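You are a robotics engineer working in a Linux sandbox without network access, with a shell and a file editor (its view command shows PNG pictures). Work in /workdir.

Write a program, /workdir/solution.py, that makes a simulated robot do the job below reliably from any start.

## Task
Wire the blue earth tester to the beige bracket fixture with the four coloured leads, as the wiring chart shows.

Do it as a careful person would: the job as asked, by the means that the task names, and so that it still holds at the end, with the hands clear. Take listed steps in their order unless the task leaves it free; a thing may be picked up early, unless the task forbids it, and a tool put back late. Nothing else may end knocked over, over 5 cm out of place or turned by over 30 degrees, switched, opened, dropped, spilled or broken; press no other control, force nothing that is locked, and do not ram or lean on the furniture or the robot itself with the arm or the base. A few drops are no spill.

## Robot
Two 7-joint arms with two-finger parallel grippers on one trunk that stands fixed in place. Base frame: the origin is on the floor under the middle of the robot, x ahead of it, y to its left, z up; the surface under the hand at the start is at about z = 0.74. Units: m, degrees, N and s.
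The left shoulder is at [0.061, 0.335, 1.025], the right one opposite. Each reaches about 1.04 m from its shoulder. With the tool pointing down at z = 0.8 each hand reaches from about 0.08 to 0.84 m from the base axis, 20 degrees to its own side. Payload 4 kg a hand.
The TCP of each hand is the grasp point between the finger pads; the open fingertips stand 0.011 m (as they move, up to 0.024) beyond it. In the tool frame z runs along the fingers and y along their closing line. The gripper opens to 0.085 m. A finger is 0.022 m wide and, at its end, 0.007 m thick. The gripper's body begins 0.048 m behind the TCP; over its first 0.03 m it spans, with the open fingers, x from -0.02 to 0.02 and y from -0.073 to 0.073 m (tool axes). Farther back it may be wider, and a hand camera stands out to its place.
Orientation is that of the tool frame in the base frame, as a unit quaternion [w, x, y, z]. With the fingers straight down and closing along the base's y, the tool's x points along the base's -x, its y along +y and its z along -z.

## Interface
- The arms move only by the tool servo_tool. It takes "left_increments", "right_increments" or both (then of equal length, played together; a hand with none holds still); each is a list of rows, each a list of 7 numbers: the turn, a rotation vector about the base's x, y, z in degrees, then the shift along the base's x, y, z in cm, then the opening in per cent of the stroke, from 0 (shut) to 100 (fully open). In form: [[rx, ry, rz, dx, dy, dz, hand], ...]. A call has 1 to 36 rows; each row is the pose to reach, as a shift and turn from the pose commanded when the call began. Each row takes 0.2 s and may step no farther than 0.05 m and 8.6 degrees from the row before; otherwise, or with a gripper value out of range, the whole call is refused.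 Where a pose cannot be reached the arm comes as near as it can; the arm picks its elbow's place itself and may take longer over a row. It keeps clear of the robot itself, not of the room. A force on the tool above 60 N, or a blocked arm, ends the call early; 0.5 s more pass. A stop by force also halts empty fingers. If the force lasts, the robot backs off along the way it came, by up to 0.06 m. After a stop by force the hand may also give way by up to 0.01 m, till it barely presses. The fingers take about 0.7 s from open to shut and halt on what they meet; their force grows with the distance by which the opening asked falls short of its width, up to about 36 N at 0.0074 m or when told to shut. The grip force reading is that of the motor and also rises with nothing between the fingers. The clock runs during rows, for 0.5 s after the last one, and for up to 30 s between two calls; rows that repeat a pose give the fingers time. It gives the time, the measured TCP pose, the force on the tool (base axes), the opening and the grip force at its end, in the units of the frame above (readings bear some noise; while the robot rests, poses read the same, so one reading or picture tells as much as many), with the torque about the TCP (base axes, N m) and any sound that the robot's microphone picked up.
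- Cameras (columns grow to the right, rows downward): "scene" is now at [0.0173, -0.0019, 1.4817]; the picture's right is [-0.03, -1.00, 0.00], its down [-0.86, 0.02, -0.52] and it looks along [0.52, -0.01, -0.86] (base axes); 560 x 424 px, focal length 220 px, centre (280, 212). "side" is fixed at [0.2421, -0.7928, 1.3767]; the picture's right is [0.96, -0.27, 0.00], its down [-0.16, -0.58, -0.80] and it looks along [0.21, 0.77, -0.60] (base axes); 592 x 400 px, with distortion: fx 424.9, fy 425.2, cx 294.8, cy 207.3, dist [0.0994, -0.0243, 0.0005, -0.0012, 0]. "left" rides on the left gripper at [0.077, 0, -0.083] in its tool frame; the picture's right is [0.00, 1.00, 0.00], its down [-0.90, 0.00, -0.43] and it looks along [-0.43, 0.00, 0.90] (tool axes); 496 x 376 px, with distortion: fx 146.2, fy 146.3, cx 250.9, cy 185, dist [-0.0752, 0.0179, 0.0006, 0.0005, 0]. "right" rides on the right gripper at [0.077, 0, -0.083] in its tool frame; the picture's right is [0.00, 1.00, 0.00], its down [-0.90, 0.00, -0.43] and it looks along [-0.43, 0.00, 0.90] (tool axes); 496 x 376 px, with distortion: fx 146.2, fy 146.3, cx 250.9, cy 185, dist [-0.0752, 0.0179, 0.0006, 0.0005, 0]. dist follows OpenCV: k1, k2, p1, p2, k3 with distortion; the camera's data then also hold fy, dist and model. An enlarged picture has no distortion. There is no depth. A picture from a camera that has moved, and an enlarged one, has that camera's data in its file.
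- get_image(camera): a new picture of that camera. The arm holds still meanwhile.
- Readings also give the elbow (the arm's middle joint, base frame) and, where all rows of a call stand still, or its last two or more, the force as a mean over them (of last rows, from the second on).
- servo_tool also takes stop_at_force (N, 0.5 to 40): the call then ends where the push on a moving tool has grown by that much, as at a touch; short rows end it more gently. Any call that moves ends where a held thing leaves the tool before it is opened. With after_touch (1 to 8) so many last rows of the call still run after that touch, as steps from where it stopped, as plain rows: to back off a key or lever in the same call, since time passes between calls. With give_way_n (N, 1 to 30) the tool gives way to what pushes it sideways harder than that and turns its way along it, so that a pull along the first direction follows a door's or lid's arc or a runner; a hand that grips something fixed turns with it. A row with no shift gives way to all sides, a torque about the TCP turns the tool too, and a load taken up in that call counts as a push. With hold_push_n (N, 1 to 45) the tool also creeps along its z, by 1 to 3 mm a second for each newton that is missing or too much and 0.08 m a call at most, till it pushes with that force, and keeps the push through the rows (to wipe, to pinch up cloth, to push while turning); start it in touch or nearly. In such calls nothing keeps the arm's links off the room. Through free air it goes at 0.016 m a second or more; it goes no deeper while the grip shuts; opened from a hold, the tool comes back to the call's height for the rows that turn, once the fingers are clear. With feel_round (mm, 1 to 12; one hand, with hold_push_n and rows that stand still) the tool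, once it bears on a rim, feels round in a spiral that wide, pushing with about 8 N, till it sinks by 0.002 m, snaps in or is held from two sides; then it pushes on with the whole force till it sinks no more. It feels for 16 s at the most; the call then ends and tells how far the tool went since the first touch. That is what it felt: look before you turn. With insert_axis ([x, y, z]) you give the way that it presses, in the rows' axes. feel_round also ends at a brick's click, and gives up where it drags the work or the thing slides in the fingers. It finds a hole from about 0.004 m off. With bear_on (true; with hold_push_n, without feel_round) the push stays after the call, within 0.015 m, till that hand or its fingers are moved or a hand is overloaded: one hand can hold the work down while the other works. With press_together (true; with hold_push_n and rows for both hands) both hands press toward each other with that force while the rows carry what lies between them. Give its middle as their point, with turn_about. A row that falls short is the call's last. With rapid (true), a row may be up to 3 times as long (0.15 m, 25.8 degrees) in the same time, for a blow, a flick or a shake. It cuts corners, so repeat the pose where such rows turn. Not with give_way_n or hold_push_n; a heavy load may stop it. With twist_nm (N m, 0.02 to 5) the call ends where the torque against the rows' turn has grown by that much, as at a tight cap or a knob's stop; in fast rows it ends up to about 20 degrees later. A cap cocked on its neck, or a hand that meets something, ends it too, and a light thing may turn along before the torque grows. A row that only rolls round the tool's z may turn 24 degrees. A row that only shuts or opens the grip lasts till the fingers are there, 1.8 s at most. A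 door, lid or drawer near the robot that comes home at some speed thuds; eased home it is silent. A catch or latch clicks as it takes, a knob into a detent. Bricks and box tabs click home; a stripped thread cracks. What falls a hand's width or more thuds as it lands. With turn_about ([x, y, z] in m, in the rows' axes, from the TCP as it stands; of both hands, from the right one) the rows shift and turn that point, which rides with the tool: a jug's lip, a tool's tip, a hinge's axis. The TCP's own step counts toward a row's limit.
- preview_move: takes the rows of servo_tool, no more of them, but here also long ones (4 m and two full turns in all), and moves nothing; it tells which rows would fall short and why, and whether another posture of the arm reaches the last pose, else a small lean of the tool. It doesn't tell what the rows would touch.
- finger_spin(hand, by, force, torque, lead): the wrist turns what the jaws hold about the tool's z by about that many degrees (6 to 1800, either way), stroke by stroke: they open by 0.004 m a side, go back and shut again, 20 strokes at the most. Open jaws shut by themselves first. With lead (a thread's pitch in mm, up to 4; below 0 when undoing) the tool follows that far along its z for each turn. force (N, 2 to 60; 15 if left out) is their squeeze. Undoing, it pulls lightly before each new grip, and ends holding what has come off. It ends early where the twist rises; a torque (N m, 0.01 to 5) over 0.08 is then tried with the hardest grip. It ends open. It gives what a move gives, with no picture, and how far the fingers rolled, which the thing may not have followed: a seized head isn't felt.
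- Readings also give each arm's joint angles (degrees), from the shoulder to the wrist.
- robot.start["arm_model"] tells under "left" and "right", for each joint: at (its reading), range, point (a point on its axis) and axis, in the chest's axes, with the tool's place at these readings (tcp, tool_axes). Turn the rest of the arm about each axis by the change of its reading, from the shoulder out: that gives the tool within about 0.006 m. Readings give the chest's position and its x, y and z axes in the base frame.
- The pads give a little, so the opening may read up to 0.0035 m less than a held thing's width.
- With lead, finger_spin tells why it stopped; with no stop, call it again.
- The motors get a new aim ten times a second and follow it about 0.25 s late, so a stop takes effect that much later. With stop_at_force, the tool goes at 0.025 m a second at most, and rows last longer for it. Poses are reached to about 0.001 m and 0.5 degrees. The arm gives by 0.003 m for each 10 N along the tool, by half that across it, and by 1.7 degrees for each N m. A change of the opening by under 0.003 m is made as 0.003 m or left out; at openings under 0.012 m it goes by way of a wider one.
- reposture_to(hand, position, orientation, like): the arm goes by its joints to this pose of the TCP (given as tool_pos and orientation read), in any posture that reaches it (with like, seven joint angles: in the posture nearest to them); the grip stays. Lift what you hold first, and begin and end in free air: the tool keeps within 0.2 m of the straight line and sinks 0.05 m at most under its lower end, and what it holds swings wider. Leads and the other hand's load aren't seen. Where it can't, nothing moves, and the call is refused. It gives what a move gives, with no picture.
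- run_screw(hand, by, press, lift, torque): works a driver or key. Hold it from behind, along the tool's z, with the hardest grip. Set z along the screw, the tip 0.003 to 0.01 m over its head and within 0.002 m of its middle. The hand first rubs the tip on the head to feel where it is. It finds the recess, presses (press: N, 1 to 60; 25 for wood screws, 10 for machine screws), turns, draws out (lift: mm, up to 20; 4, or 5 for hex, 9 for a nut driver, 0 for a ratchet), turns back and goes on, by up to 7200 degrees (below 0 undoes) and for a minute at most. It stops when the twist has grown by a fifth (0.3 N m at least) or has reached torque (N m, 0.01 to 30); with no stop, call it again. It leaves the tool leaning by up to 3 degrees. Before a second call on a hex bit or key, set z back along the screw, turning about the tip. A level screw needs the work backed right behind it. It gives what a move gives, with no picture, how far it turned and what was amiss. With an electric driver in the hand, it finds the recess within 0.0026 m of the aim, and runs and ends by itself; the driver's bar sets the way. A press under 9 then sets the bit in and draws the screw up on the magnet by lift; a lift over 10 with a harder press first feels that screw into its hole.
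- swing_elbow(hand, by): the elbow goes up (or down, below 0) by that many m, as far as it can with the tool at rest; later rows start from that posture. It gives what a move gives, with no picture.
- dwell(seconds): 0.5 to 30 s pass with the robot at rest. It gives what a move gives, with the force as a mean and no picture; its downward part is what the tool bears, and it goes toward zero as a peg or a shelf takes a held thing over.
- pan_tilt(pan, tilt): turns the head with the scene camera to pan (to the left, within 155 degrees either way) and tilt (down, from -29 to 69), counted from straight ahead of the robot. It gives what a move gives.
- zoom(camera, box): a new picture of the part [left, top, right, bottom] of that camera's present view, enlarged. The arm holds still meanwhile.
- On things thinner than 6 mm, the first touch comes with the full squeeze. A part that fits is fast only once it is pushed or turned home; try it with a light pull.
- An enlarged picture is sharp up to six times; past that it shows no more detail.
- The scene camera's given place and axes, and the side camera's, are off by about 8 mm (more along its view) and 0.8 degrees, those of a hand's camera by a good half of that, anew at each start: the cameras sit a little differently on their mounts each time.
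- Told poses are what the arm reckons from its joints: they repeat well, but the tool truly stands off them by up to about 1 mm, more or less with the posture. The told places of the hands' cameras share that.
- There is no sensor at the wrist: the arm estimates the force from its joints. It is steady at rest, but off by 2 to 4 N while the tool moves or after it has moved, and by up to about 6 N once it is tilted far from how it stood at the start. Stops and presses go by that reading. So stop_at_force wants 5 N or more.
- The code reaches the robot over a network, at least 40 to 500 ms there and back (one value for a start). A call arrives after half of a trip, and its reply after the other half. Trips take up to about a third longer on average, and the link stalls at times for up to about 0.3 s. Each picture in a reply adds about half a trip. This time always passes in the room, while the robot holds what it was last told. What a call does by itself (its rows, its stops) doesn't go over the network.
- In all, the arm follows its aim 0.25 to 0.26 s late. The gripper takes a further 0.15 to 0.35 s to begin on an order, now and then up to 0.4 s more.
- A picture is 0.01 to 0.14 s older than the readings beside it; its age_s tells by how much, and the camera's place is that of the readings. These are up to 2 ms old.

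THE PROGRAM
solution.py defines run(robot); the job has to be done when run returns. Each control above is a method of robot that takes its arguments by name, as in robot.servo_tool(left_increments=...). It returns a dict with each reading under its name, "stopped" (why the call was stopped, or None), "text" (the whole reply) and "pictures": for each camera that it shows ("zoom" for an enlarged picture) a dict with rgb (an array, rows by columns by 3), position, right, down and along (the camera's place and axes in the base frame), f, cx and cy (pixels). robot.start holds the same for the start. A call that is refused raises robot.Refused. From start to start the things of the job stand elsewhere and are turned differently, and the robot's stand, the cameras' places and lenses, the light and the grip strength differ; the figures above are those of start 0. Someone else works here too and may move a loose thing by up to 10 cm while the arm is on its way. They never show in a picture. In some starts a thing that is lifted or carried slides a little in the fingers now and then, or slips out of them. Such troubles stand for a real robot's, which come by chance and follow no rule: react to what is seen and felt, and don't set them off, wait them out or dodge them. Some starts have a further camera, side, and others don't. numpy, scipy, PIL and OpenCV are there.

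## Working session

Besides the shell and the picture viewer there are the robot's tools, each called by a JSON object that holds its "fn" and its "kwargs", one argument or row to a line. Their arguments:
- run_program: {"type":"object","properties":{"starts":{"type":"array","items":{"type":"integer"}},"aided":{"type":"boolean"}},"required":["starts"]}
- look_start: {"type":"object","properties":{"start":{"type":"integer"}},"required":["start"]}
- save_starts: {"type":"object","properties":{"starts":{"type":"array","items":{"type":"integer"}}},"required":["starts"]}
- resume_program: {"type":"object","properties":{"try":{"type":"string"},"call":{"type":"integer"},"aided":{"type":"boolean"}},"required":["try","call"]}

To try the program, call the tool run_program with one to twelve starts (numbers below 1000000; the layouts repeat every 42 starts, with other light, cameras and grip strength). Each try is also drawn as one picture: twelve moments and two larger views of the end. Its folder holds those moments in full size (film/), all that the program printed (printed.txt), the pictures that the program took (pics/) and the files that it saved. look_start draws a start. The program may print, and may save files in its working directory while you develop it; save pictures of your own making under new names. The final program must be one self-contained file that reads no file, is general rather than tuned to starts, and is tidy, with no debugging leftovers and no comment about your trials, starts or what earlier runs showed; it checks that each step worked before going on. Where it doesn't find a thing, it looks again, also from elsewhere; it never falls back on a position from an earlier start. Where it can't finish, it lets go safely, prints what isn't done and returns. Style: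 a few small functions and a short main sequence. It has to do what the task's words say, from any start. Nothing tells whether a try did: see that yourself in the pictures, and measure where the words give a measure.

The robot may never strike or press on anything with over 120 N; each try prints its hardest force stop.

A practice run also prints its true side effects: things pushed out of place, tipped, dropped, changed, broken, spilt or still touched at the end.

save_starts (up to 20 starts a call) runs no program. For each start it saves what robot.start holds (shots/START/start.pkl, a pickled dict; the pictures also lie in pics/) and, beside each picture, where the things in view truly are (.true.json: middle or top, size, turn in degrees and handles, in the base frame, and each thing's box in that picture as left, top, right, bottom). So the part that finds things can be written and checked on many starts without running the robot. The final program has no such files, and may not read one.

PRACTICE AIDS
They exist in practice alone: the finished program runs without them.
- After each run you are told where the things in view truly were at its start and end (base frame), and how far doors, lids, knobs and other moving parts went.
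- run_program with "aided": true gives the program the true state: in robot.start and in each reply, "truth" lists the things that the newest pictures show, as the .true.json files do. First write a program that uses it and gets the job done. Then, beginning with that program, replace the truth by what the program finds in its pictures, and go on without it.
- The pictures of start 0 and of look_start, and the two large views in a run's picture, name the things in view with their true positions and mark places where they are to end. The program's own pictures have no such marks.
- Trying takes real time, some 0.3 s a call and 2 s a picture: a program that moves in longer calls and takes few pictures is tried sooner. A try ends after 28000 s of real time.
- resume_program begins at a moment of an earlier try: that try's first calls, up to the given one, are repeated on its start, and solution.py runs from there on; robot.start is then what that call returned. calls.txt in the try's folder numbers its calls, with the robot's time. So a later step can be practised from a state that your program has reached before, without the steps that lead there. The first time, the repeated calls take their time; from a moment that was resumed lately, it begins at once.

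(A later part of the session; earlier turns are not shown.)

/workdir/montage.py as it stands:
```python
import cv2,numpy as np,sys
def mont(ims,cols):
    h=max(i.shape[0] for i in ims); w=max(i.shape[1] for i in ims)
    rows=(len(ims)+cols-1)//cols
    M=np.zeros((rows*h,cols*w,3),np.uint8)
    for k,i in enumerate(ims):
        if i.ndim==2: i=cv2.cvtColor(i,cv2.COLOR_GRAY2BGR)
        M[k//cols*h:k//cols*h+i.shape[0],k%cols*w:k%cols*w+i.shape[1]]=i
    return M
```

View /workdir/view/m1.png

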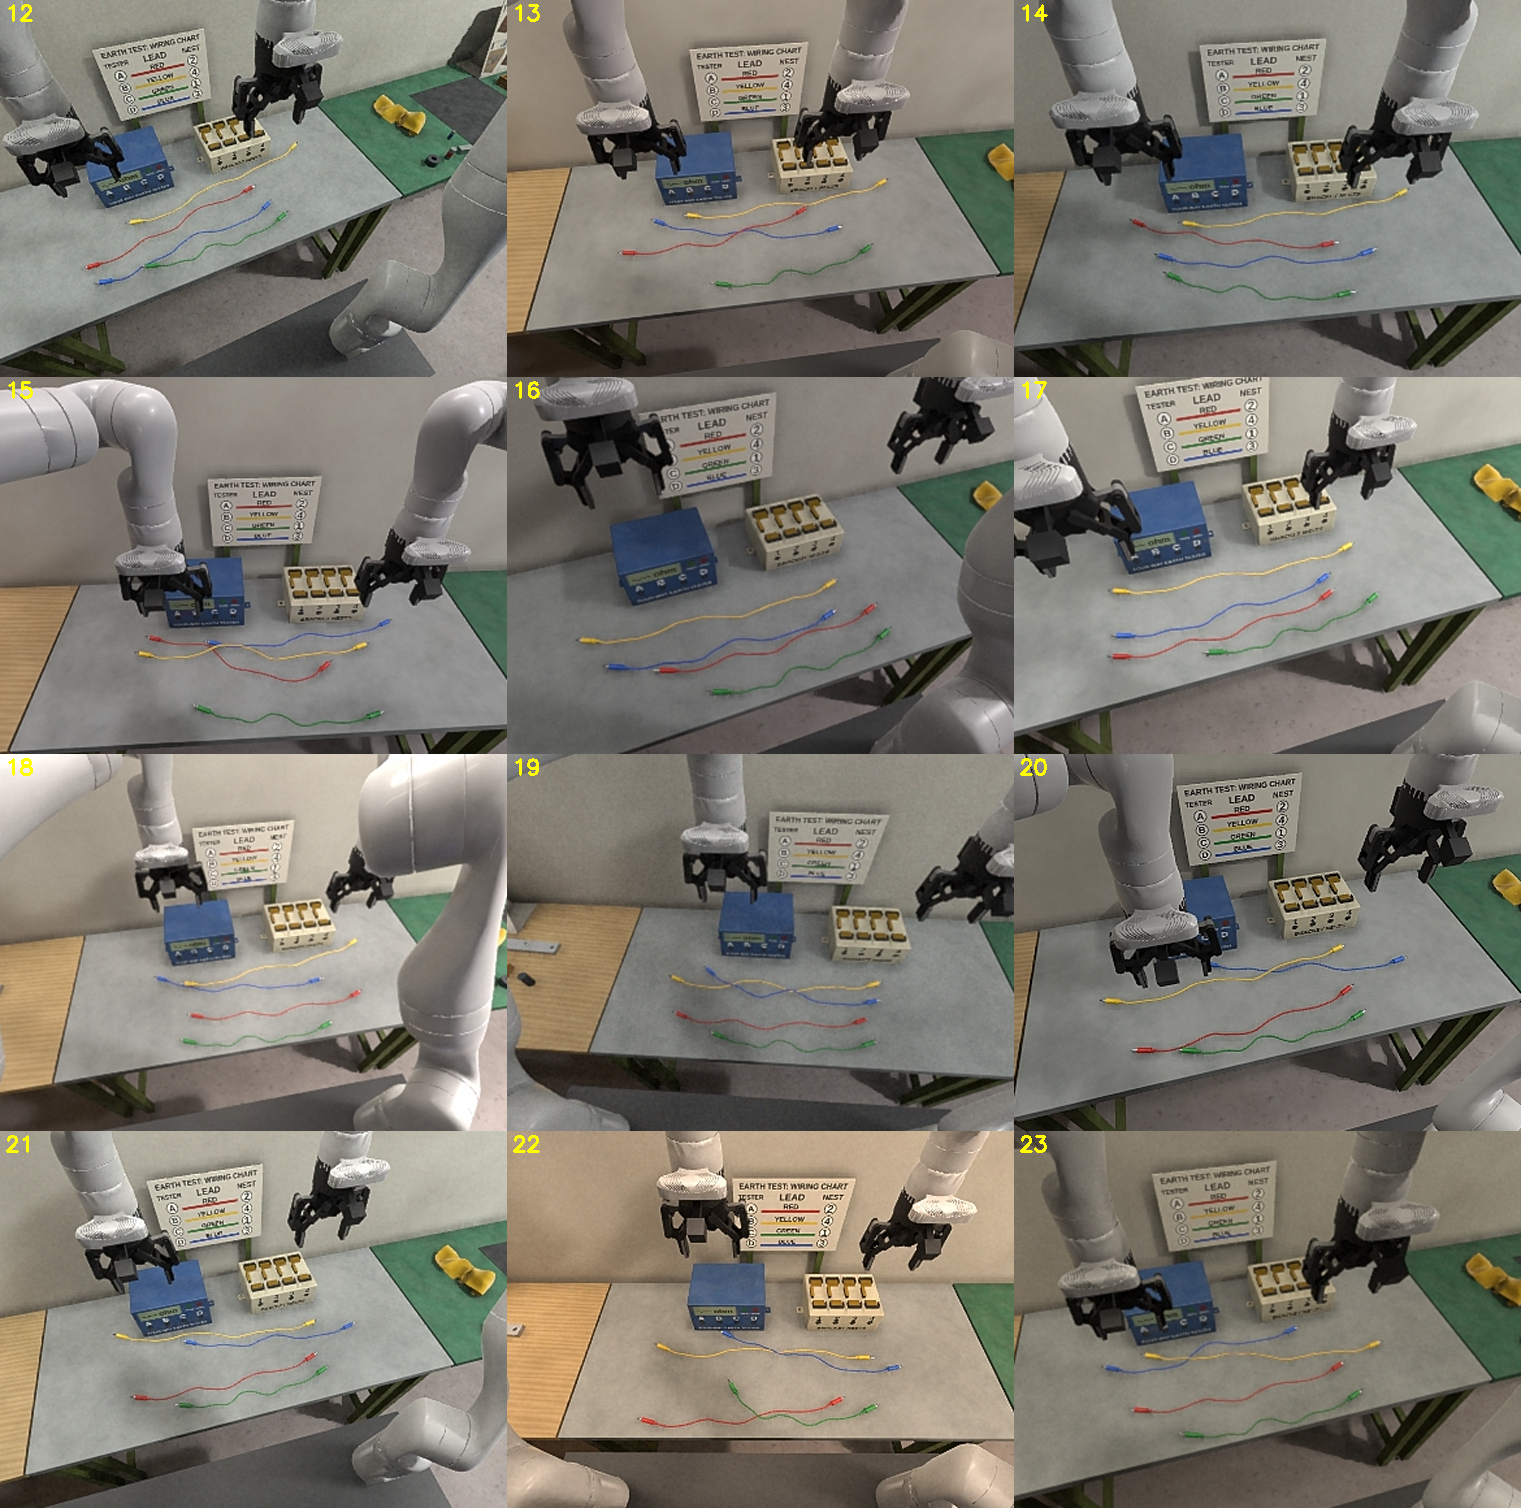

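View /workdir/view/m2.png

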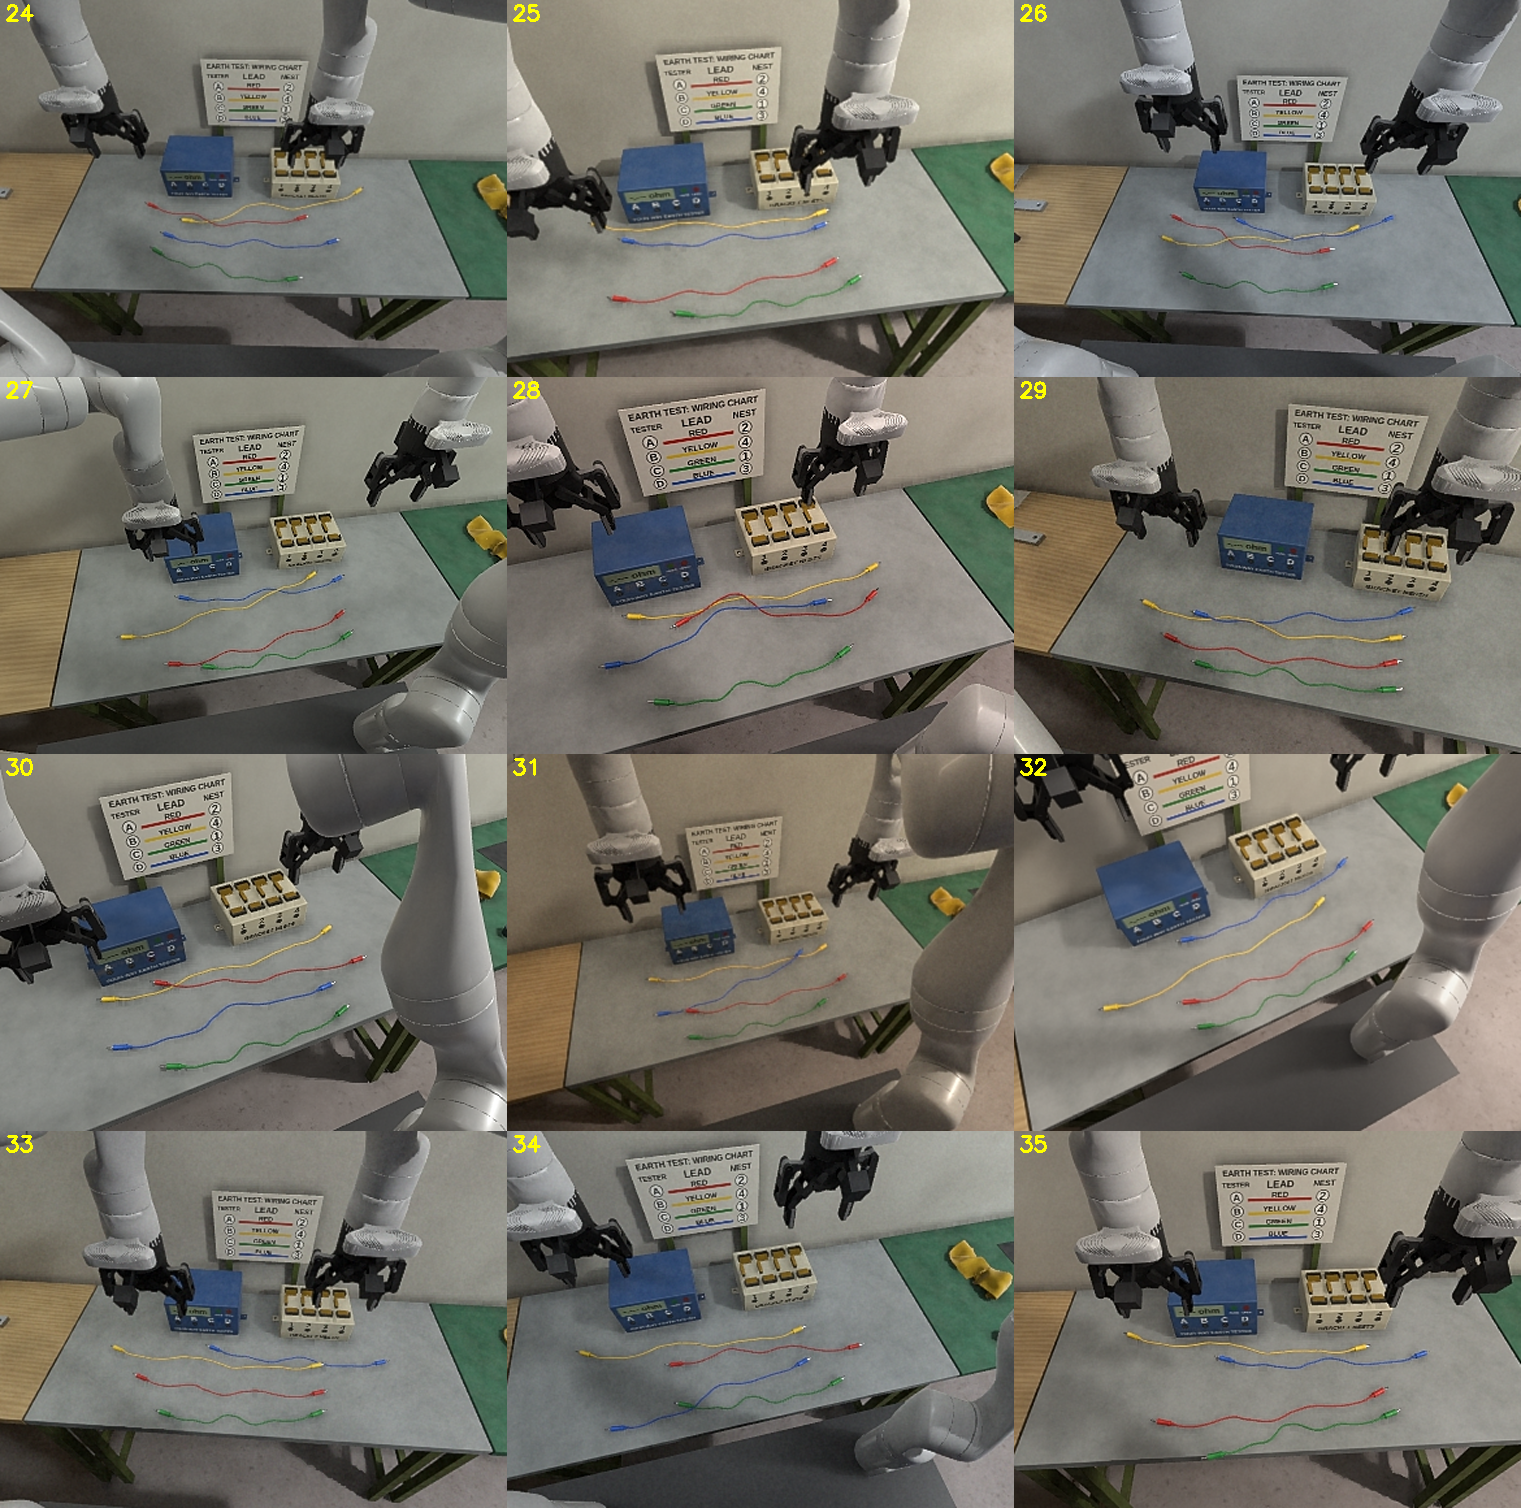

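View /workdir/view/m3.png

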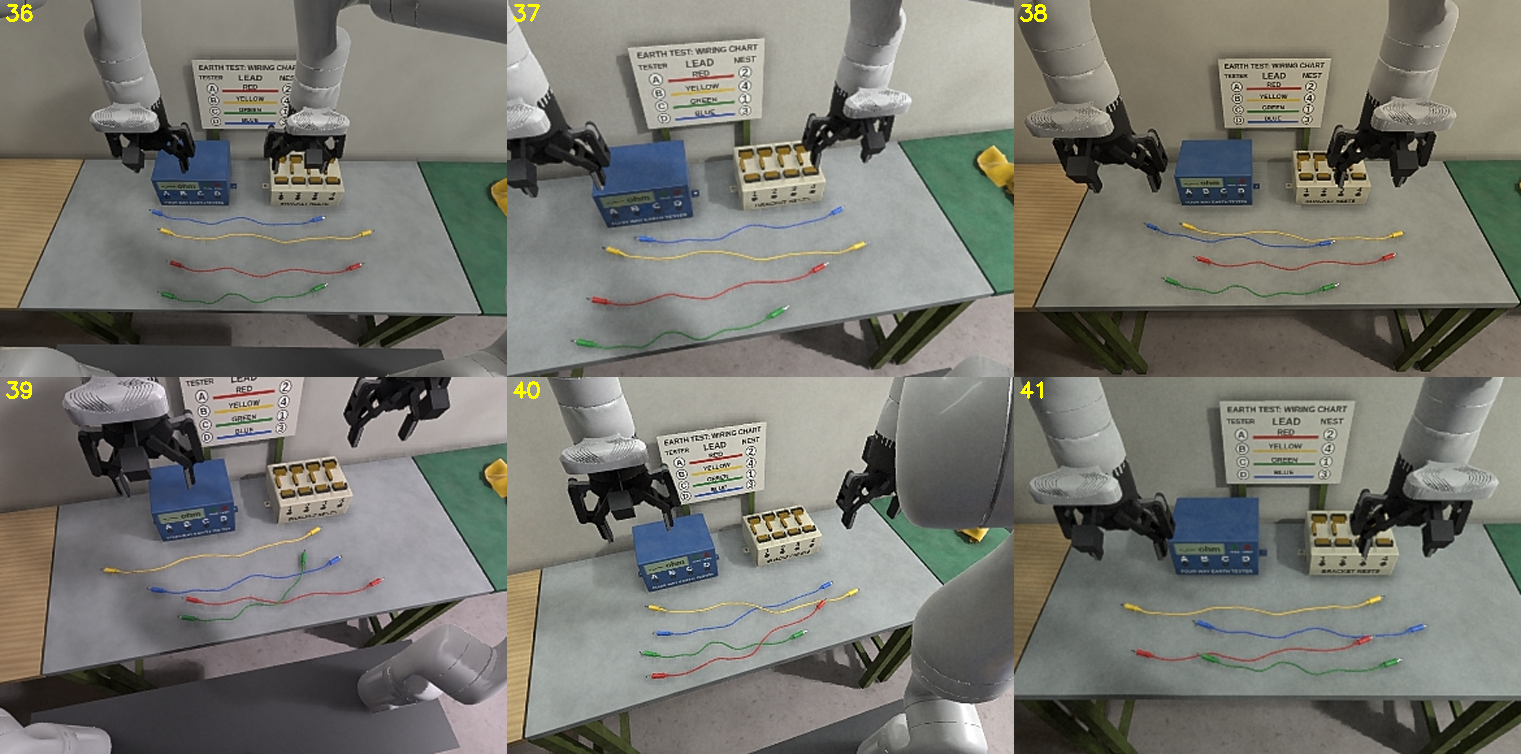

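```bash
cd /workdir; cat > solution.py <<'E'
import numpy as np, pickle
from scipy.spatial.transform import Rotation as Rot
def run(robot):
    print(robot.start['text'])
    n=8
    r=robot.servo_tool(left_increments=[[0,0,0,-8*(i+1)/n,20*(i+1)/n,0,100] for i in range(n)],right_increments=[[0,0,0,-8*(i+1)/n,-10*(i+1)/n,0,100] for i in range(n)])
    print(r['text']); print(r.keys(), r['pictures'].keys())
    for cam,box in [('scene',[215,140,305,208]),('scene',[300,140,390,208]),('scene',[255,75,360,150]),('scene',[190,200,280,290]),('side',[270,290,380,390]),('side',[290,110,500,330])]:
        r=robot.zoom(camera=cam,box=box)
        print(r['text']); print({k:(v if k!='rgb' else v.shape) for k,v in r['pictures']['zoom'].items()})
    r=robot.get_image(camera='scene'); print(r['text'])
    r=robot.pan_tilt(pan=0,tilt=50); print(r['text'], r['pictures'].keys())
    r=robot.preview_move(left_increments=[[0,0,180,0,0,0,100]]); print(r)
E
```

```text
(no output)
```

{"fn": "run_program", "kwargs": {
  "starts": [0],
  "aided": true
}}

```text
start 0: the program ran to its end; ended at 6 s after 10 calls; force stops 0; side effects: none; picture: runs/004_start0/film.png
truly, at the start (base frame, m): red test lead middle [0.315, -0.131, 0.743]; red plug middle [0.333, 0.122, 0.746], turned -20.0 degrees; red plug middle [0.333, -0.385, 0.746], turned -160.0 degrees; yellow test lead middle [0.447, -0.024, 0.742]; yellow plug middle [0.468, 0.279, 0.746], turned -20.0 degrees; yellow plug middle [0.463, -0.328, 0.746], turned -160.0 degrees; green test lead middle [0.227, -0.036, 0.743]; green plug middle [0.241, 0.168, 0.746], turned -19.0 degrees; green plug middle [0.25, -0.239, 0.746], turned -159.0 degrees; blue test lead middle [0.369, -0.1, 0.743]; blue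 plug middle [0.388, 0.154, 0.746], turned -20.0 degrees; blue plug middle [0.388, -0.354, 0.746], turned -160.0 degrees
truly, at the end (base frame, m): red test lead middle [0.315, -0.131, 0.743]; red plug middle [0.333, 0.122, 0.746], turned -20.0 degrees; red plug middle [0.333, -0.385, 0.746], turned -160.0 degrees; yellow test lead middle [0.447, -0.024, 0.742]; yellow plug middle [0.468, 0.279, 0.746], turned -20.0 degrees; yellow plug middle [0.463, -0.328, 0.746], turned -160.0 degrees; green test lead middle [0.227, -0.036, 0.743]; green plug middle [0.241, 0.168, 0.746], turned -19.0 degrees; green plug middle [0.25, -0.239, 0.746], turned -159.0 degrees; blue test lead middle [0.369, -0.1, 0.743]; blue plug middle [0.388, 0.154, 0.746], turned -20.0 degrees; blue plug middle [0.388, -0.354, 0.746], turned -160.0 degrees
 3.5, 77.4, 175.1]
left_elbow: [0.0591, 0.3541, 1.445]
right_tool_pos: [0.3853, -0.3805, 1.0947]
right_orientation: [0.001, 0.001, 1.0, 0.001]
right_ft_force: [2.5, 1.8, -0.4]
right_ft_torque: [-0.28, 0.32, 0.03]
right_width: 0.0852
right_gripper_force: 0.0
right_joint angles: [-74.5, 25.6, -95.2, 93.6, 25.5, 88.9, 158.2]
right_elbow: [0.095, -0.503, 1.4069]
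chest position: [-0.0001, 0.0, 1.0248]
chest axes: [[1.0, 0.0, 0.0], [0.0, 1.0, 0.0], [0.0, 0.0, 1.0]]
head pan, tilt: [0.0, 50.0] dict_keys([])
{'stopped': None, 'text': 'every row is in reach', 'every row is in reach': '', 'truth': [{'name': 'red test lead', 'centre': [0.315, -0.131, 0.743], 'corners': [[0.324, -0.361, 0.746], [0.324, 0.098, 0.746], [0.324, 0.098, 0.746], [0.324, -0.361, 0.746]], 'top_z': 0.746}, {'name': 'red plug', 'centre': [0.333, 0.122, 0.746], 'size': [0.013, 0.013, 0.056], 'yaw': -20.0, 'tilt': 90, 'foot_top_z': [0.74, 0.753]}, {'name': 'red plug', 'centre': [0.333, -0.385, 0.746], 'size': [0.013, 0.013, 0.056], 'yaw': -160.0, 'tilt': 90, 'foot_top_z': [0.74, 0.753]}, {'name': 'yellow test lead', 'centre': [0.447, -0.024, 0.742], 'corners': [[0.455, -0.304, 0.746], [0.459, 0.255, 0.746], [0.459, 0.255, 0.746], [0.455, -0.304, 0.746]], 'top_z': 0.746}, {'name': 'yellow plug', 'centre': [0.468, 0.279, 0.746], 'size': [0.013, 0.013, 0.056], 'yaw': -20.0, 'tilt': 90, 'foot_top_z': [0.74, 0.753]}, {'name': 'yellow plug', 'centre': [0.463, -0.328, 0.746], 'size': [0.013, 0.013, 0.056], 'yaw': -160.0, 'tilt': 90, 'foot_top_z': [0.74, 0.753]}, {'name': 'green test lead', 'centre': [0.227, -0.036, 0.743], 'corners': [[0.241, -0.215, 0.746], [0.233, 0.143, 0.746], [0.233, 0.143, 0.746], [0.241, -0.215, 0.746]], 'top_z': 0.746}, {'name': 'green plug', 'centre': [0.241, 0.168, 0.746], 'size': [0.013, 0.013, 0.056], 'yaw': -19.0, 'tilt': 90, 'foot_top_z': [0.74, 0.753]}, {'name': 'green plug', 'centre': [0.25, -0.239, 0.746], 'size': [0.013, 0.013, 0.056], 'yaw': -159.0, 'tilt': 90, 'foot_top_z': [0.74, 0.753]}, {'name': 'blue test lead', 'centre': [0.369, -0.1, 0.743], 'corners': [[0.379, -0.329, 0.746], [0.379, 0.129, 0.746], [0.379, 0.129, 0.746], [0.379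, -0.329, 0.746]], 'top_z': 0.746}, {'name': 'blue plug', 'centre': [0.388, 0.154, 0.746], 'size': [0.013, 0.013, 0.056], 'yaw': -20.0, 'tilt': 90, 'foot_top_z': [0.74, 0.753]}, {'name': 'blue plug', 'centre': [0.388, -0.354, 0.746], 'size': [0.013, 0.013, 0.056], 'yaw': -160.0, 'tilt': 90, 'foot_top_z': [0.74, 0.753]}], 'pictures': {}}
```

```bash
cd /workdir; ls -R runs/004_start0 | head -60; cat runs/004_start0/calls.txt; cat runs/004_start0/printed.txt | cut -c1-600 | sed -n 18,70p
```

```text
runs/004_start0:
calls.txt
film
film.png
pics
printed.txt
solution.py

runs/004_start0/film:
00_0s.png
01_0s.png
02_0s.png
03_4s.png
04_4s.png
05_4s.png
06_4s.png
07_4s.png
08_4s.png
09_6s.png
10_6s.png
11_6s.png

runs/004_start0/pics:
000_left.json
000_left.png
000_right.json
000_right.png
000_scene.json
000_scene.png
000_side.json
000_side.png
002_zoom.json
002_zoom.png
003_zoom.json
003_zoom.png
004_zoom.json
004_zoom.png
005_zoom.json
005_zoom.png
006_zoom.json
006_zoom.png
007_zoom.json
007_zoom.png
008_scene.json
008_scene.png
1 3.1 s servo_tool
2 3.3 s zoom
3 3.5 s zoom
4 3.6 s zoom
5 3.8 s zoom
6 4.0 s zoom
7 4.2 s zoom
8 4.3 s get_image
9 5.6 s pan_tilt
10 5.7 s preview_move
chest position: [-0.0001, 0.0, 1.0248]
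chest axes: [[1.0, -0.0002, 0.0], [0.0002, 1.0, 0.0], [0.0, 0.0, 1.0]]
head pan, tilt: [-1.5, 58.9]
t: 3.1
left_tool_pos: [0.3631, 0.3196, 1.0662]
left_orientation: [-0.003, 0.001, 1.0, -0.002]
left_ft_force: [0.9, -2.5, 0.2]
left_ft_torque: [0.32, -0.01, 0.02]
left_width: 0.0852
left_gripper_force: 0.1
left_joint angles: [-67.5, 3.9, -71.8, 101.6, 3.6, 77.4, 175.1]
left_elbow: [0.0599, 0.355, 1.4452]
right_tool_pos: [0.3854, -0.3806, 1.0946]
right_orientation: [0.001, 0.001, 1.0, 0.001]
right_ft_force: [2.4, 1.7, -0.5]
right_ft_torque: [-0.29, 0.3, 0.05]
right_width: 0.0852
right_gripper_force: 0.1
right_joint angles: [-74.5, 25.7, -95.2, 93.6, 25.5, 88.9, 158.2]
right_elbow: [0.095, -0.503, 1.4069]
left joints allow a turn about the tool's z of: [70.0, -350.0]
right joints allow a turn about the tool's z of: [360.0, -50.0]
chest position: [-0.0001, 0.0, 1.0248]
chest axes: [[1.0, 0.0, 0.0], [0.0, 1.0, 0.0], [0.0, 0.0, 1.0]]
head pan, tilt: [-1.5, 58.9]
dict_keys(['stopped', 'text', 't', 'left_tool_pos', 'left_orientation', 'left_ft_force', 'left_ft_torque', 'left_width', 'left_gripper_force', 'left_joint angles', 'left_elbow', 'right_tool_pos', 'right_orientation', 'right_ft_force', 'right_ft_torque', 'right_width', 'right_gripper_force', 'right_joint angles', 'right_elbow', "left joints allow a turn about the tool's z of", "right joints allow a turn about the tool's z of", 'chest position', 'chest axes', 'head pan, tilt', 'truth', 'pictures']) dict_keys([])
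6.22 times; it has an f, cx and cy of its own
{'position': array([ 0.0173, -0.0019,  1.4817]), 'right': array([-0.0263, -0.9997,  0.    ]), 'down': array([-0.8559,  0.0225, -0.5167]), 'along': array([ 0.5165, -0.0136, -0.8562]), 'f': 1371.5, 'cx': 404.4, 'cy': 448.4, 'age_s': 0.049, 'rgb': (424, 560, 3)}
6.22 times; it has an f, cx and cy of its own
{'position': array([ 0.0173, -0.0019,  1.4817]), 'right': array([-0.0263, -0.9997,  0.    ]), 'down': array([-0.8559,  0.0225, -0.5167]), 'along': array([ 0.5165, -0.0136, -0.8562]), 'f': 1371.5, 'cx': -124.4, 'cy': 448.4, 'age_s': 0.029, 'rgb': (424, 560, 3)}
5.33 times; it has an f, cx and cy of its own
{'position': array([ 0.0173, -0.0019,  1.4817]), 'right': array([-0.0263, -0.9997,  0.    ]), 'down': array([-0.8559,  0.0225, -0.5167]), 'along': array([ 0.5165, -0.0136, -0.8562]), 'f': 1175.6, 'cx': 133.3, 'cy': 742.7, 'age_s': 0.042, 'rgb': (424, 560, 3)}
4.71 times; it has an f, cx and cy of its own
{'position': array([ 0.0173, -0.0019,  1.4817]), 'right': array([-0.0263, -0.9997,  0.    ]), 'down': array([-0.8559,  0.0225, -0.5167]), 'along': array([ 0.5165, -0.0136, -0.8562]), 'f': 1038.4, 'cx': 492.0, 'cy': 56.5, 'age_s': 0.022, 'rgb': (424, 560, 3)}
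4.10 times; it has an f, cx and cy of its own
{'position': array([ 0.2421, -0.7928,  1.3767]), 'right': array([ 0.9636, -0.2672,  0.    ]), 'down': array([-0.1616, -0.5829, -0.7963]), 'along': array([ 0.2128,  0.7674, -0.6049]), 'f': 1742.0, 'cx': 172.9, 'cy': -336.4, 'age_s': 0.052, 'rgb': (399, 592, 3)}
1.83 times; it has an f, cx and cy of its own
{'position': array([ 0.2421, -0.7928,  1.3767]), 'right': array([ 0.9636, -0.2672,  0.    ]), 'down': array([-0.1616, -0.5829, -0.7963]), 'along': array([ 0.2128,  0.7674, -0.6049]), 'f': 776.5, 'cx': 116.3, 'cy': 176.7, 'age_s': 0.088, 'rgb': (399, 592, 3)}
taken
t: 5.6
left_tool_pos: [0.363, 0.3197, 1.0662]
left_orientation: [-0.003, 0.001, 1.0, -0.002]
left_ft_force: [0.9, -2.3, 0.0]
left_ft_torque: [0.29, -0.01, 0.02]
left_width: 0.0852
left_gripper_force: 0.1
left_joint angles: [-67.4, 3.8, -71.6, 101.7, 3.5, 77.4, 175.1]
left_elbow: [0.0591, 0.3541, 1.445]
right_tool_pos: [0.3853, -0.3805, 1.0947]
right_orientation: [0.001, 0.001, 1.0, 0.001]
right_ft_force: [2.5, 1.8, -0.4]
right_ft_torque: [-0.28, 0.32, 0.03]
right_width: 0.0852
```

```bash
cd /workdir; python3 -c "
from montage import *
cv2.imwrite('view/a.png',mont([cv2.imread(f'runs/004_start0/pics/00{k}_zoom.png') for k in range(2,8)],3))"
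```

```text
(no output)
```

View /workdir/view/a.png

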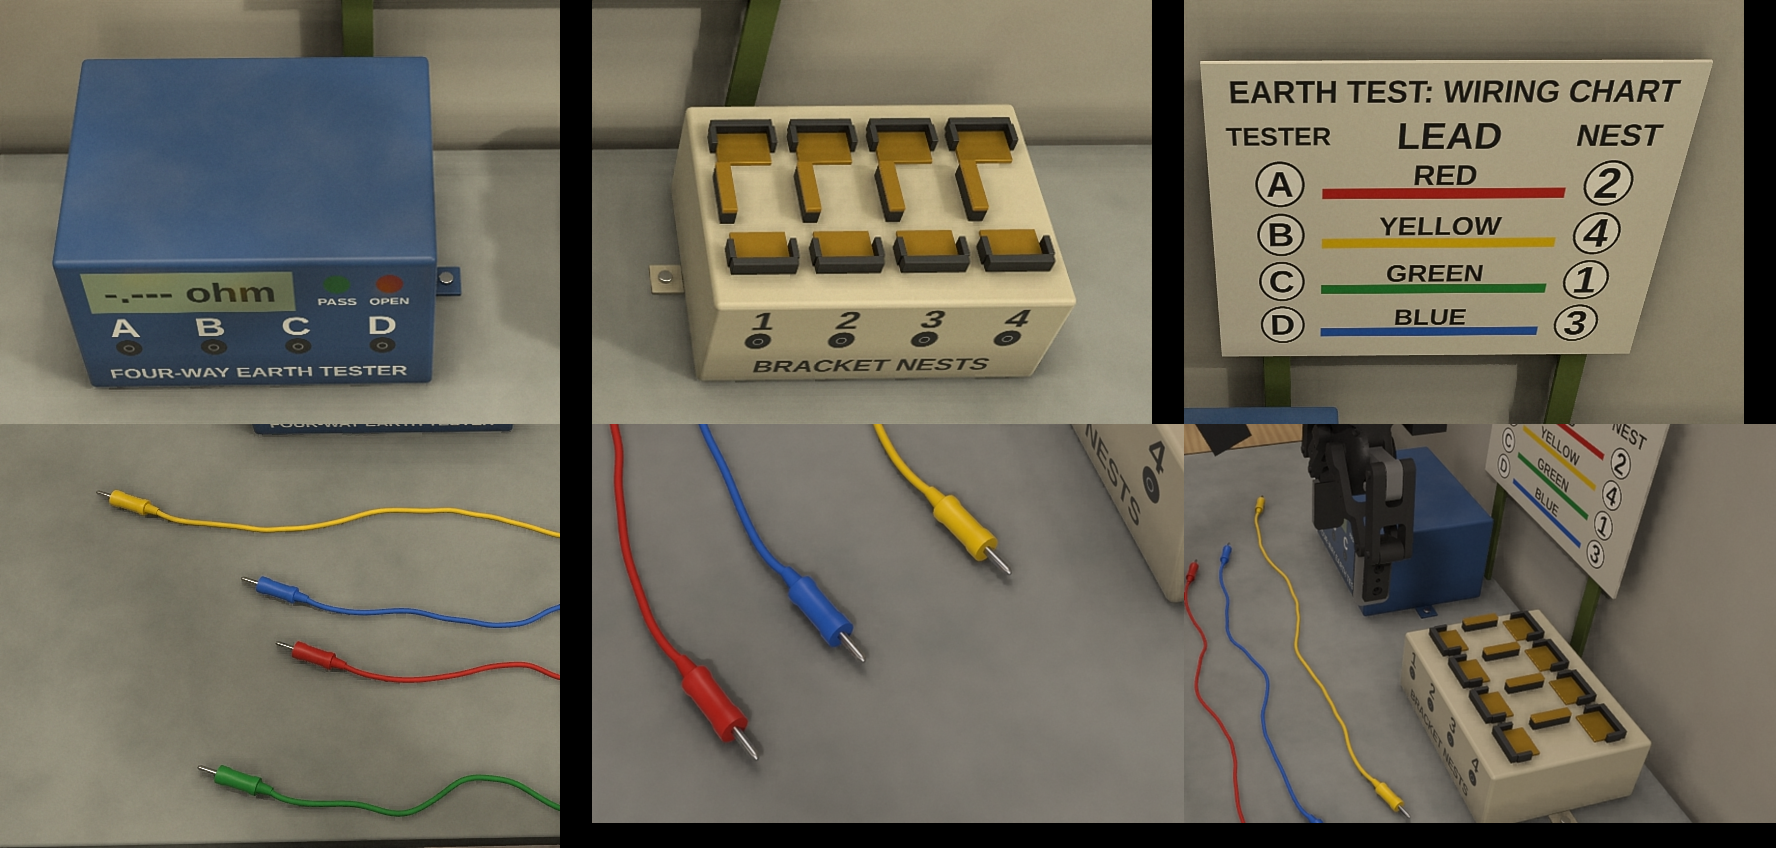

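View /workdir/runs/004_start0/film.png

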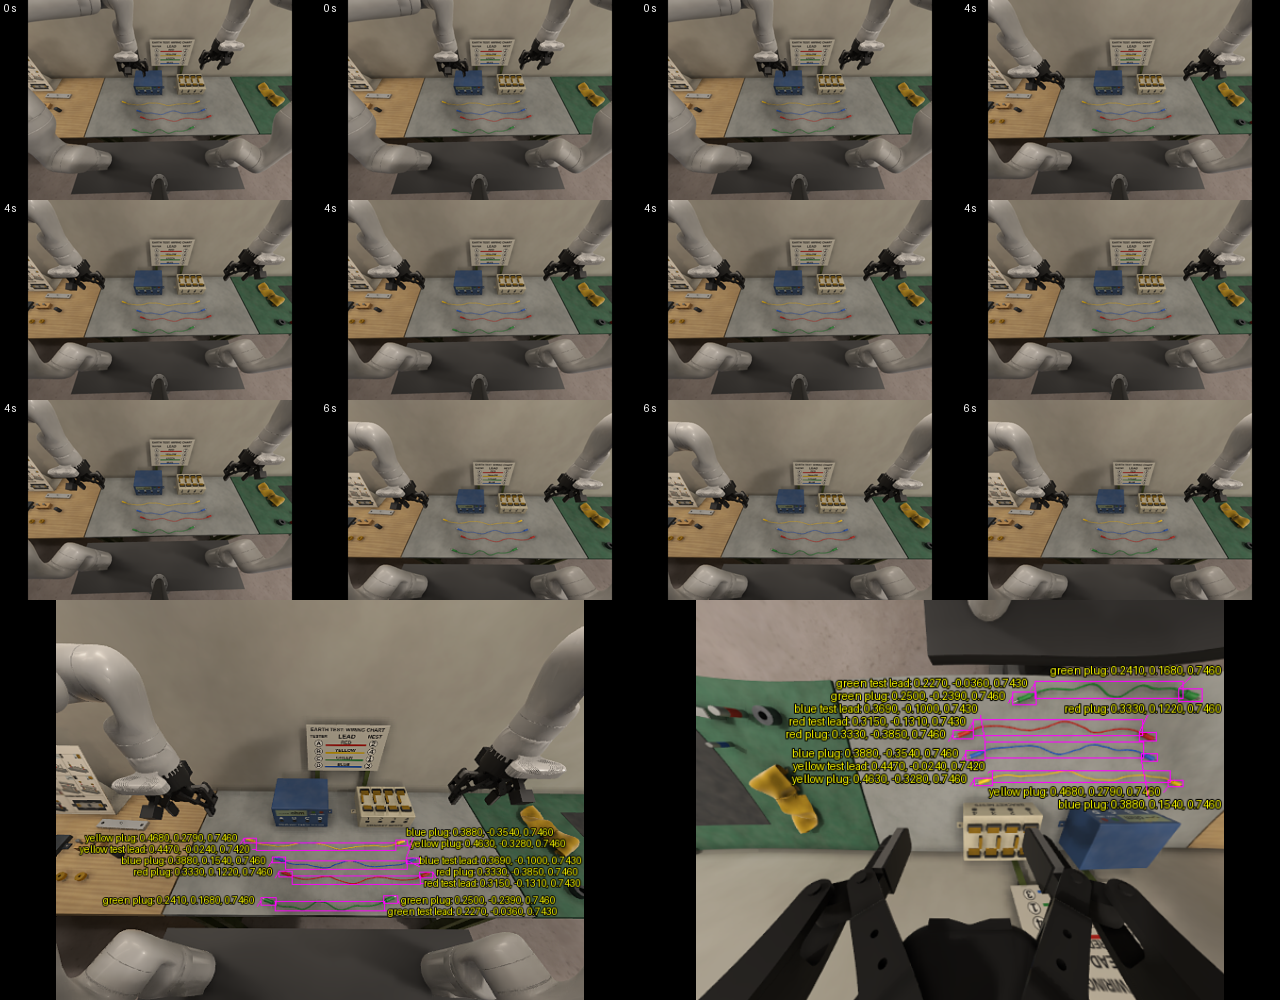

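```bash
cd /workdir; cat > dev.py <<'E'
import numpy as np, cv2, json, glob, pickle
from montage import mont
np.set_printoptions(precision=4,suppress=True,linewidth=200)
def load(path):
    path=path.replace('.png','').replace('.json','')
    p=json.load(open(path+'.json'))
    for k in ('position','right','down','along','dist'):
        if k in p: p[k]=np.array(p[k],float)
    p['rgb']=cv2.imread(path+'.png')[:,:,::-1].copy()
    return p
def ray(p,u,v):
    return p['along']+p['right']*(u-p['cx'])/p['f']+p['down']*(v-p['cy'])/p['f']
def onz(p,u,v,z):
    d=ray(p,u,v); return p['position']+d*(z-p['position'][2])/d[2]
def onx(p,u,v,x):
    d=ray(p,u,v); return p['position']+d*(x-p['position'][0])/d[0]
E
python3 -c "
from dev import *
p=load('runs/004_start0/pics/002_zoom')
a=onz(p,92,386,.74);b=onz(p,432,381,.74);print(a,b)
print(onx(p,54,265,a[0]),onx(p,436,262,b[0]))
for u,v in [(129,348),(213,347),(298,346),(382,345)]: print(onx(p,u,v,a[0]))
print(onz(p,85,59,.86))
p=load('runs/004_start0/pics/003_zoom')
a=onz(p,700-592,380,.74);b=onz(p,1032-592,376,.74);print(a,b)
print(onx(p,717-592,308,a[0]),onx(p,1076-592,303,b[0]))
for u,v in [(758,342),(841,341),(924,340),(1007,339)]: print(onx(p,u-592,v,a[0]))
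print(onz(p,686-592,107,.82))
p=load('runs/004_start0/pics/005_zoom')
for u,v in [(198,768),(217,773),(257,784),(275,792),(97,493),(113,498),(148,508),(165,515)]: print(onz(p,u,v-424,.7465))
"

```

```text
[0.5174 0.1879 0.74  ] [ 0.5155 -0.033   0.74  ]
[0.5174 0.1854 0.8644] [ 0.5155 -0.0332  0.8624]
[0.5174 0.1568 0.7814]
[0.5174 0.1046 0.7806]
[0.5174 0.0516 0.7797]
[ 0.5174 -0.001   0.7788]
[0.6882 0.1846 0.86  ]
[ 0.5128 -0.1663  0.74  ] [ 0.5102 -0.3832  0.74  ]
[ 0.5128 -0.1653  0.8176] [ 0.5102 -0.3821  0.8184]
[ 0.5128 -0.1967  0.7813]
[ 0.5128 -0.2491  0.7805]
[ 0.5128 -0.3016  0.7796]
[ 0.5128 -0.3543  0.7788]
[ 0.677  -0.1641  0.82  ]
[0.2284 0.2009 0.7465]
[0.2245 0.1871 0.7465]
[0.2161 0.1581 0.7465]
[0.2101 0.145  0.7465]
[0.4574 0.3109 0.7465]
[0.4522 0.297  0.7465]
[0.442  0.267  0.7465]
[0.4351 0.2523 0.7465]
```

```bash
cd /workdir; cat > lib0.py <<'E'
import numpy as np, cv2, pickle
from scipy.spatial.transform import Rotation as Rot
np.set_printoptions(precision=4,suppress=True,linewidth=200)
DOWN=np.diag([-1.,1.,-1.])
def attitude(yaw,tilt=0.):
    return Rot.from_euler('yz',[-tilt,yaw],degrees=True).as_matrix()@DOWN
class Hand:
    def __init__(s,robot,name,state):
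        s.robot=robot;s.name=name;s.state=state;s.opening=min(100,state['r'][name+'_width']/0.085*100)
    @property
    def pos(s): return np.array(s.state['r'][s.name+'_tool_pos'])
    @property
    def rot(s):
        w,x,y,z=s.state['r'][s.name+'_orientation'];return Rot.from_quat([x,y,z,w]).as_matrix()
    def info(s):
        r=s.state['r'];n=s.name
        return f"t={r['t']} pos={r[n+'_tool_pos']} q={r[n+'_orientation']} F={r[n+'_ft_force']} T={r[n+'_ft_torque']} w={r[n+'_width']} g={r[n+'_gripper_force']} j={r[n+'_joint angles']} stop={r['stopped']}"
    def send(s,rows,**k):
        r=s.robot.servo_tool(**{s.name+'_increments':[[float(v) for v in x] for x in rows]},**k);s.state['r']=r;return r
    def move(s,pos=None,rot=None,opening=None,step=0.03,hold=0,**k):
        if opening is not None: s.opening=opening
        d=np.zeros(3) if pos is None else np.array(pos)-s.pos
        w=np.zeros(3) if rot is None else Rot.from_matrix(rot@s.rot.T).as_rotvec(degrees=True)
        n=int(max(1,np.ceil(np.linalg.norm(d)/step),np.ceil(np.linalg.norm(w)/7)))
        n=min(n,36-hold)
        rows=[[*(w*min(i,n)/n),*(100*d*min(i,n)/n),s.opening] for i in range(1,n+1+hold)]
        return s.send(rows,**k)
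    def pic(s): return s.robot.get_image(camera=s.name)['pictures'][s.name]
def project(p,X):
    d=np.asarray(X)-p['position'];z=d@p['along'];x=d@p['right']/z;y=d@p['down']/z
    if 'dist' in p:
        k1,k2,p1,p2,k3=p['dist'];r=x*x+y*y;g=1+k1*r+k2*r*r+k3*r**3
        x,y=x*g+2*p1*x*y+p2*(r+2*x*x),y*g+p1*(r+2*y*y)+2*p2*x*y
    return np.stack([p['cx']+p['f']*x,p['cy']+p.get('fy',p['f'])*y],-1)
def zoom_at(robot,cam,p,X,k):
    u,v=project(p,X);h,w=p['rgb'].shape[:2]
    return robot.zoom(camera=cam,box=[float(u-w/k/2),float(v-h/k/2),float(u+w/k/2),float(v+h/k/2)])['pictures']['zoom']
def aside(r):
    return [l for l in r['text'].split('\n') if not any(l.startswith(k) for k in ('t:','left_','right_','chest','head','left j','right j'))]
E
cat lib0.py > solution.py; cat >> solution.py <<'E'
def run(robot):
    st={'r':robot.start};L=Hand(robot,'left',st);R=Hand(robot,'right',st)
    R.move([0.38,-0.40,1.05],attitude(0))
    S=np.array([0.52,0.08,0.78])
    for off,yaw,tilt in [([-0.08,0,0.06],0,20),([-0.06,0.05,0.03],0,20),([-0.08,0.04,0.04],-25,20),([-0.08,-0.04,0.04],25,20),([-0.09,0,0.10],0,0),([-0.10,0,0.04],0,35)]:
        r=L.move(S+off,attitude(yaw,tilt));print(L.info(),aside(r))
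        p=L.pic();zoom_at(robot,'left',p,S,2.2)
    L.move(S+[-0.08,0,0.0],attitude(0,20),opening=15,hold=3);print(L.info())
    p=L.pic();zoom_at(robot,'left',p,L.pos+[0.02,0,-0.01],4)
    sp=robot.start['pictures']['side'];zoom_at(robot,'side',sp,L.pos+[-0.03,0,0.07],2.5)
    R.move([0.42,-0.2,0.90],attitude(80,40));print(R.info())
    R.move([0.42,-0.12,0.86],attitude(90,45));print(R.info())
    p=R.pic();zoom_at(robot,'right',p,L.pos+[-0.03,0,0.05],2.)
E
```

```text
(no output)
```

{"fn": "run_program", "kwargs": {
  "starts": [0]
}}

```text
start 0: the program ran to its end; ended at 23 s after 27 calls; force stops 0; side effects: none; picture: runs/005_start0/film.png
truly, at the start (base frame, m): red test lead middle [0.315, -0.131, 0.743]; red plug middle [0.333, 0.122, 0.746], turned -20.0 degrees; red plug middle [0.333, -0.385, 0.746], turned -160.0 degrees; yellow test lead middle [0.447, -0.024, 0.742]; yellow plug middle [0.468, 0.279, 0.746], turned -20.0 degrees; yellow plug middle [0.463, -0.328, 0.746], turned -160.0 degrees; green test lead middle [0.227, -0.036, 0.743]; green plug middle [0.241, 0.168, 0.746], turned -19.0 degrees; green plug middle [0.25, -0.239, 0.746], turned -159.0 degrees; blue test lead middle [0.369, -0.1, 0.743]; blue plug middle [0.388, 0.154, 0.746], turned -20.0 degrees; blue plug middle [0.388, -0.354, 0.746], turned -160.0 degrees
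truly, at the end (base frame, m): red test lead middle [0.315, -0.131, 0.743]; red plug middle [0.333, 0.122, 0.746], turned -20.0 degrees; red plug middle [0.333, -0.385, 0.746], turned -160.0 degrees; yellow test lead middle [0.447, -0.024, 0.742]; yellow plug middle [0.468, 0.279, 0.746], turned -20.0 degrees; yellow plug middle [0.463, -0.328, 0.746], turned -160.0 degrees; green test lead middle [0.227, -0.036, 0.743]; green plug middle [0.241, 0.168, 0.746], turned -19.0 degrees; green plug middle [0.25, -0.239, 0.746], turned -159.0 degrees; blue test lead middle [0.369, -0.1, 0.743]; blue plug middle [0.388, 0.154, 0.746], turned -20.0 degrees; blue plug middle [0.388, -0.354, 0.746], turned -160.0 degrees
t=4.0 pos=[0.4398, 0.0797, 0.8406] q=[0.175, -0.002, 0.985, 0.001] F=[-0.4, -0.9, 0.3] T=[0.12, 0.03, 0.07] w=0.0852 g=0.1 j=[32.8, 29.3, -13.0, 118.2, 49.8, 26.8, 92.5] stop=None []
t=5.6 pos=[0.4602, 0.1311, 0.8095] q=[0.175, 0.003, 0.984, 0.0] F=[0.0, -1.7, 0.0] T=[0.1, -0.22, 0.11] w=0.0852 g=0.2 j=[29.9, 31.7, -5.5, 122.9, 59.2, 16.4, 90.0] stop=None []
t=7.4 pos=[0.4401, 0.1195, 0.8209] q=[0.17, 0.213, 0.961, -0.037] F=[-0.7, -1.4, 0.6] T=[0.07, -0.16, -0.01] w=0.0852 g=0.0 j=[17.5, 29.3, -16.8, 126.7, 64.5, 11.4, 111.8] stop=None []
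t=10.0 pos=[0.4397, 0.0395, 0.8194] q=[0.168, -0.215, 0.962, 0.035] F=[0.0, -1.4, -0.4] T=[0.09, -0.2, -0.01] w=0.0852 g=0.1 j=[44.0, 37.0, -7.8, 106.5, 40.2, 38.4, 72.4] stop=None []
t=12.1 pos=[0.4299, 0.0804, 0.8805] q=[0.0, 0.002, 1.0, -0.001] F=[0.4, -1.3, -0.6] T=[0.0, -0.03, -0.03] w=0.0852 g=0.1 j=[11.7, 33.7, -33.3, 99.9, 22.3, 53.0, 126.0] stop=None []
t=15.3 pos=[0.4198, 0.08, 0.8199] q=[0.3, -0.001, 0.954, 0.002] F=[0.1, -1.3, 1.5] T=[-0.02, 0.16, 0.08] w=0.0852 g=0.1 j=[66.0, 33.6, 16.3, 132.3, 107.9, 19.8, 20.5] stop=None []
t=17.7 pos=[0.4409, 0.0804, 0.7794] q=[0.174, -0.001, 0.985, -0.001] F=[0.7, -1.2, 0.1] T=[0.02, 0.12, 0.21] w=0.0123 g=0.1 j=[75.2, 45.3, 48.2, 122.2, 109.5, -20.0, 24.9] stop=None
t=22.0 pos=[0.4205, -0.1995, 0.8993] q=[0.264, -0.605, 0.718, 0.221] F=[1.4, 0.3, -0.8] T=[0.02, -0.15, 0.33] w=0.0852 g=0.0 j=[-29.9, 114.3, -150.3, 124.6, 82.3, 112.3, 175.7] stop=None
t=22.8 pos=[0.4179, -0.1834, 0.891] q=[0.262, -0.613, 0.709, 0.229] F=[2.7, -1.2, 0.0] T=[0.13, -0.08, 0.38] w=0.0852 g=0.1 j=[-23.6, 117.6, -155.5, 125.0, 84.6, 117.4, 175.5] stop=None
```

```bash
cd /workdir; ls runs/005_start0/pics | grep png | tr '\n' ' '; python3 -c "
from dev import *
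f=sorted(glob.glob('runs/005_start0/pics/*zoom.png'))
cv2.imwrite('view/a.png',mont([cv2.imread(k) for k in f],3))"
```

```text
000_left.png 000_right.png 000_scene.png 000_side.png 003_left.png 004_zoom.png 007_left.png 008_zoom.png 010_left.png 011_zoom.png 013_left.png 014_zoom.png 017_left.png 018_zoom.png 020_left.png 021_zoom.png 024_left.png 025_zoom.png 026_zoom.png 030_right.png 031_zoom.png 
```

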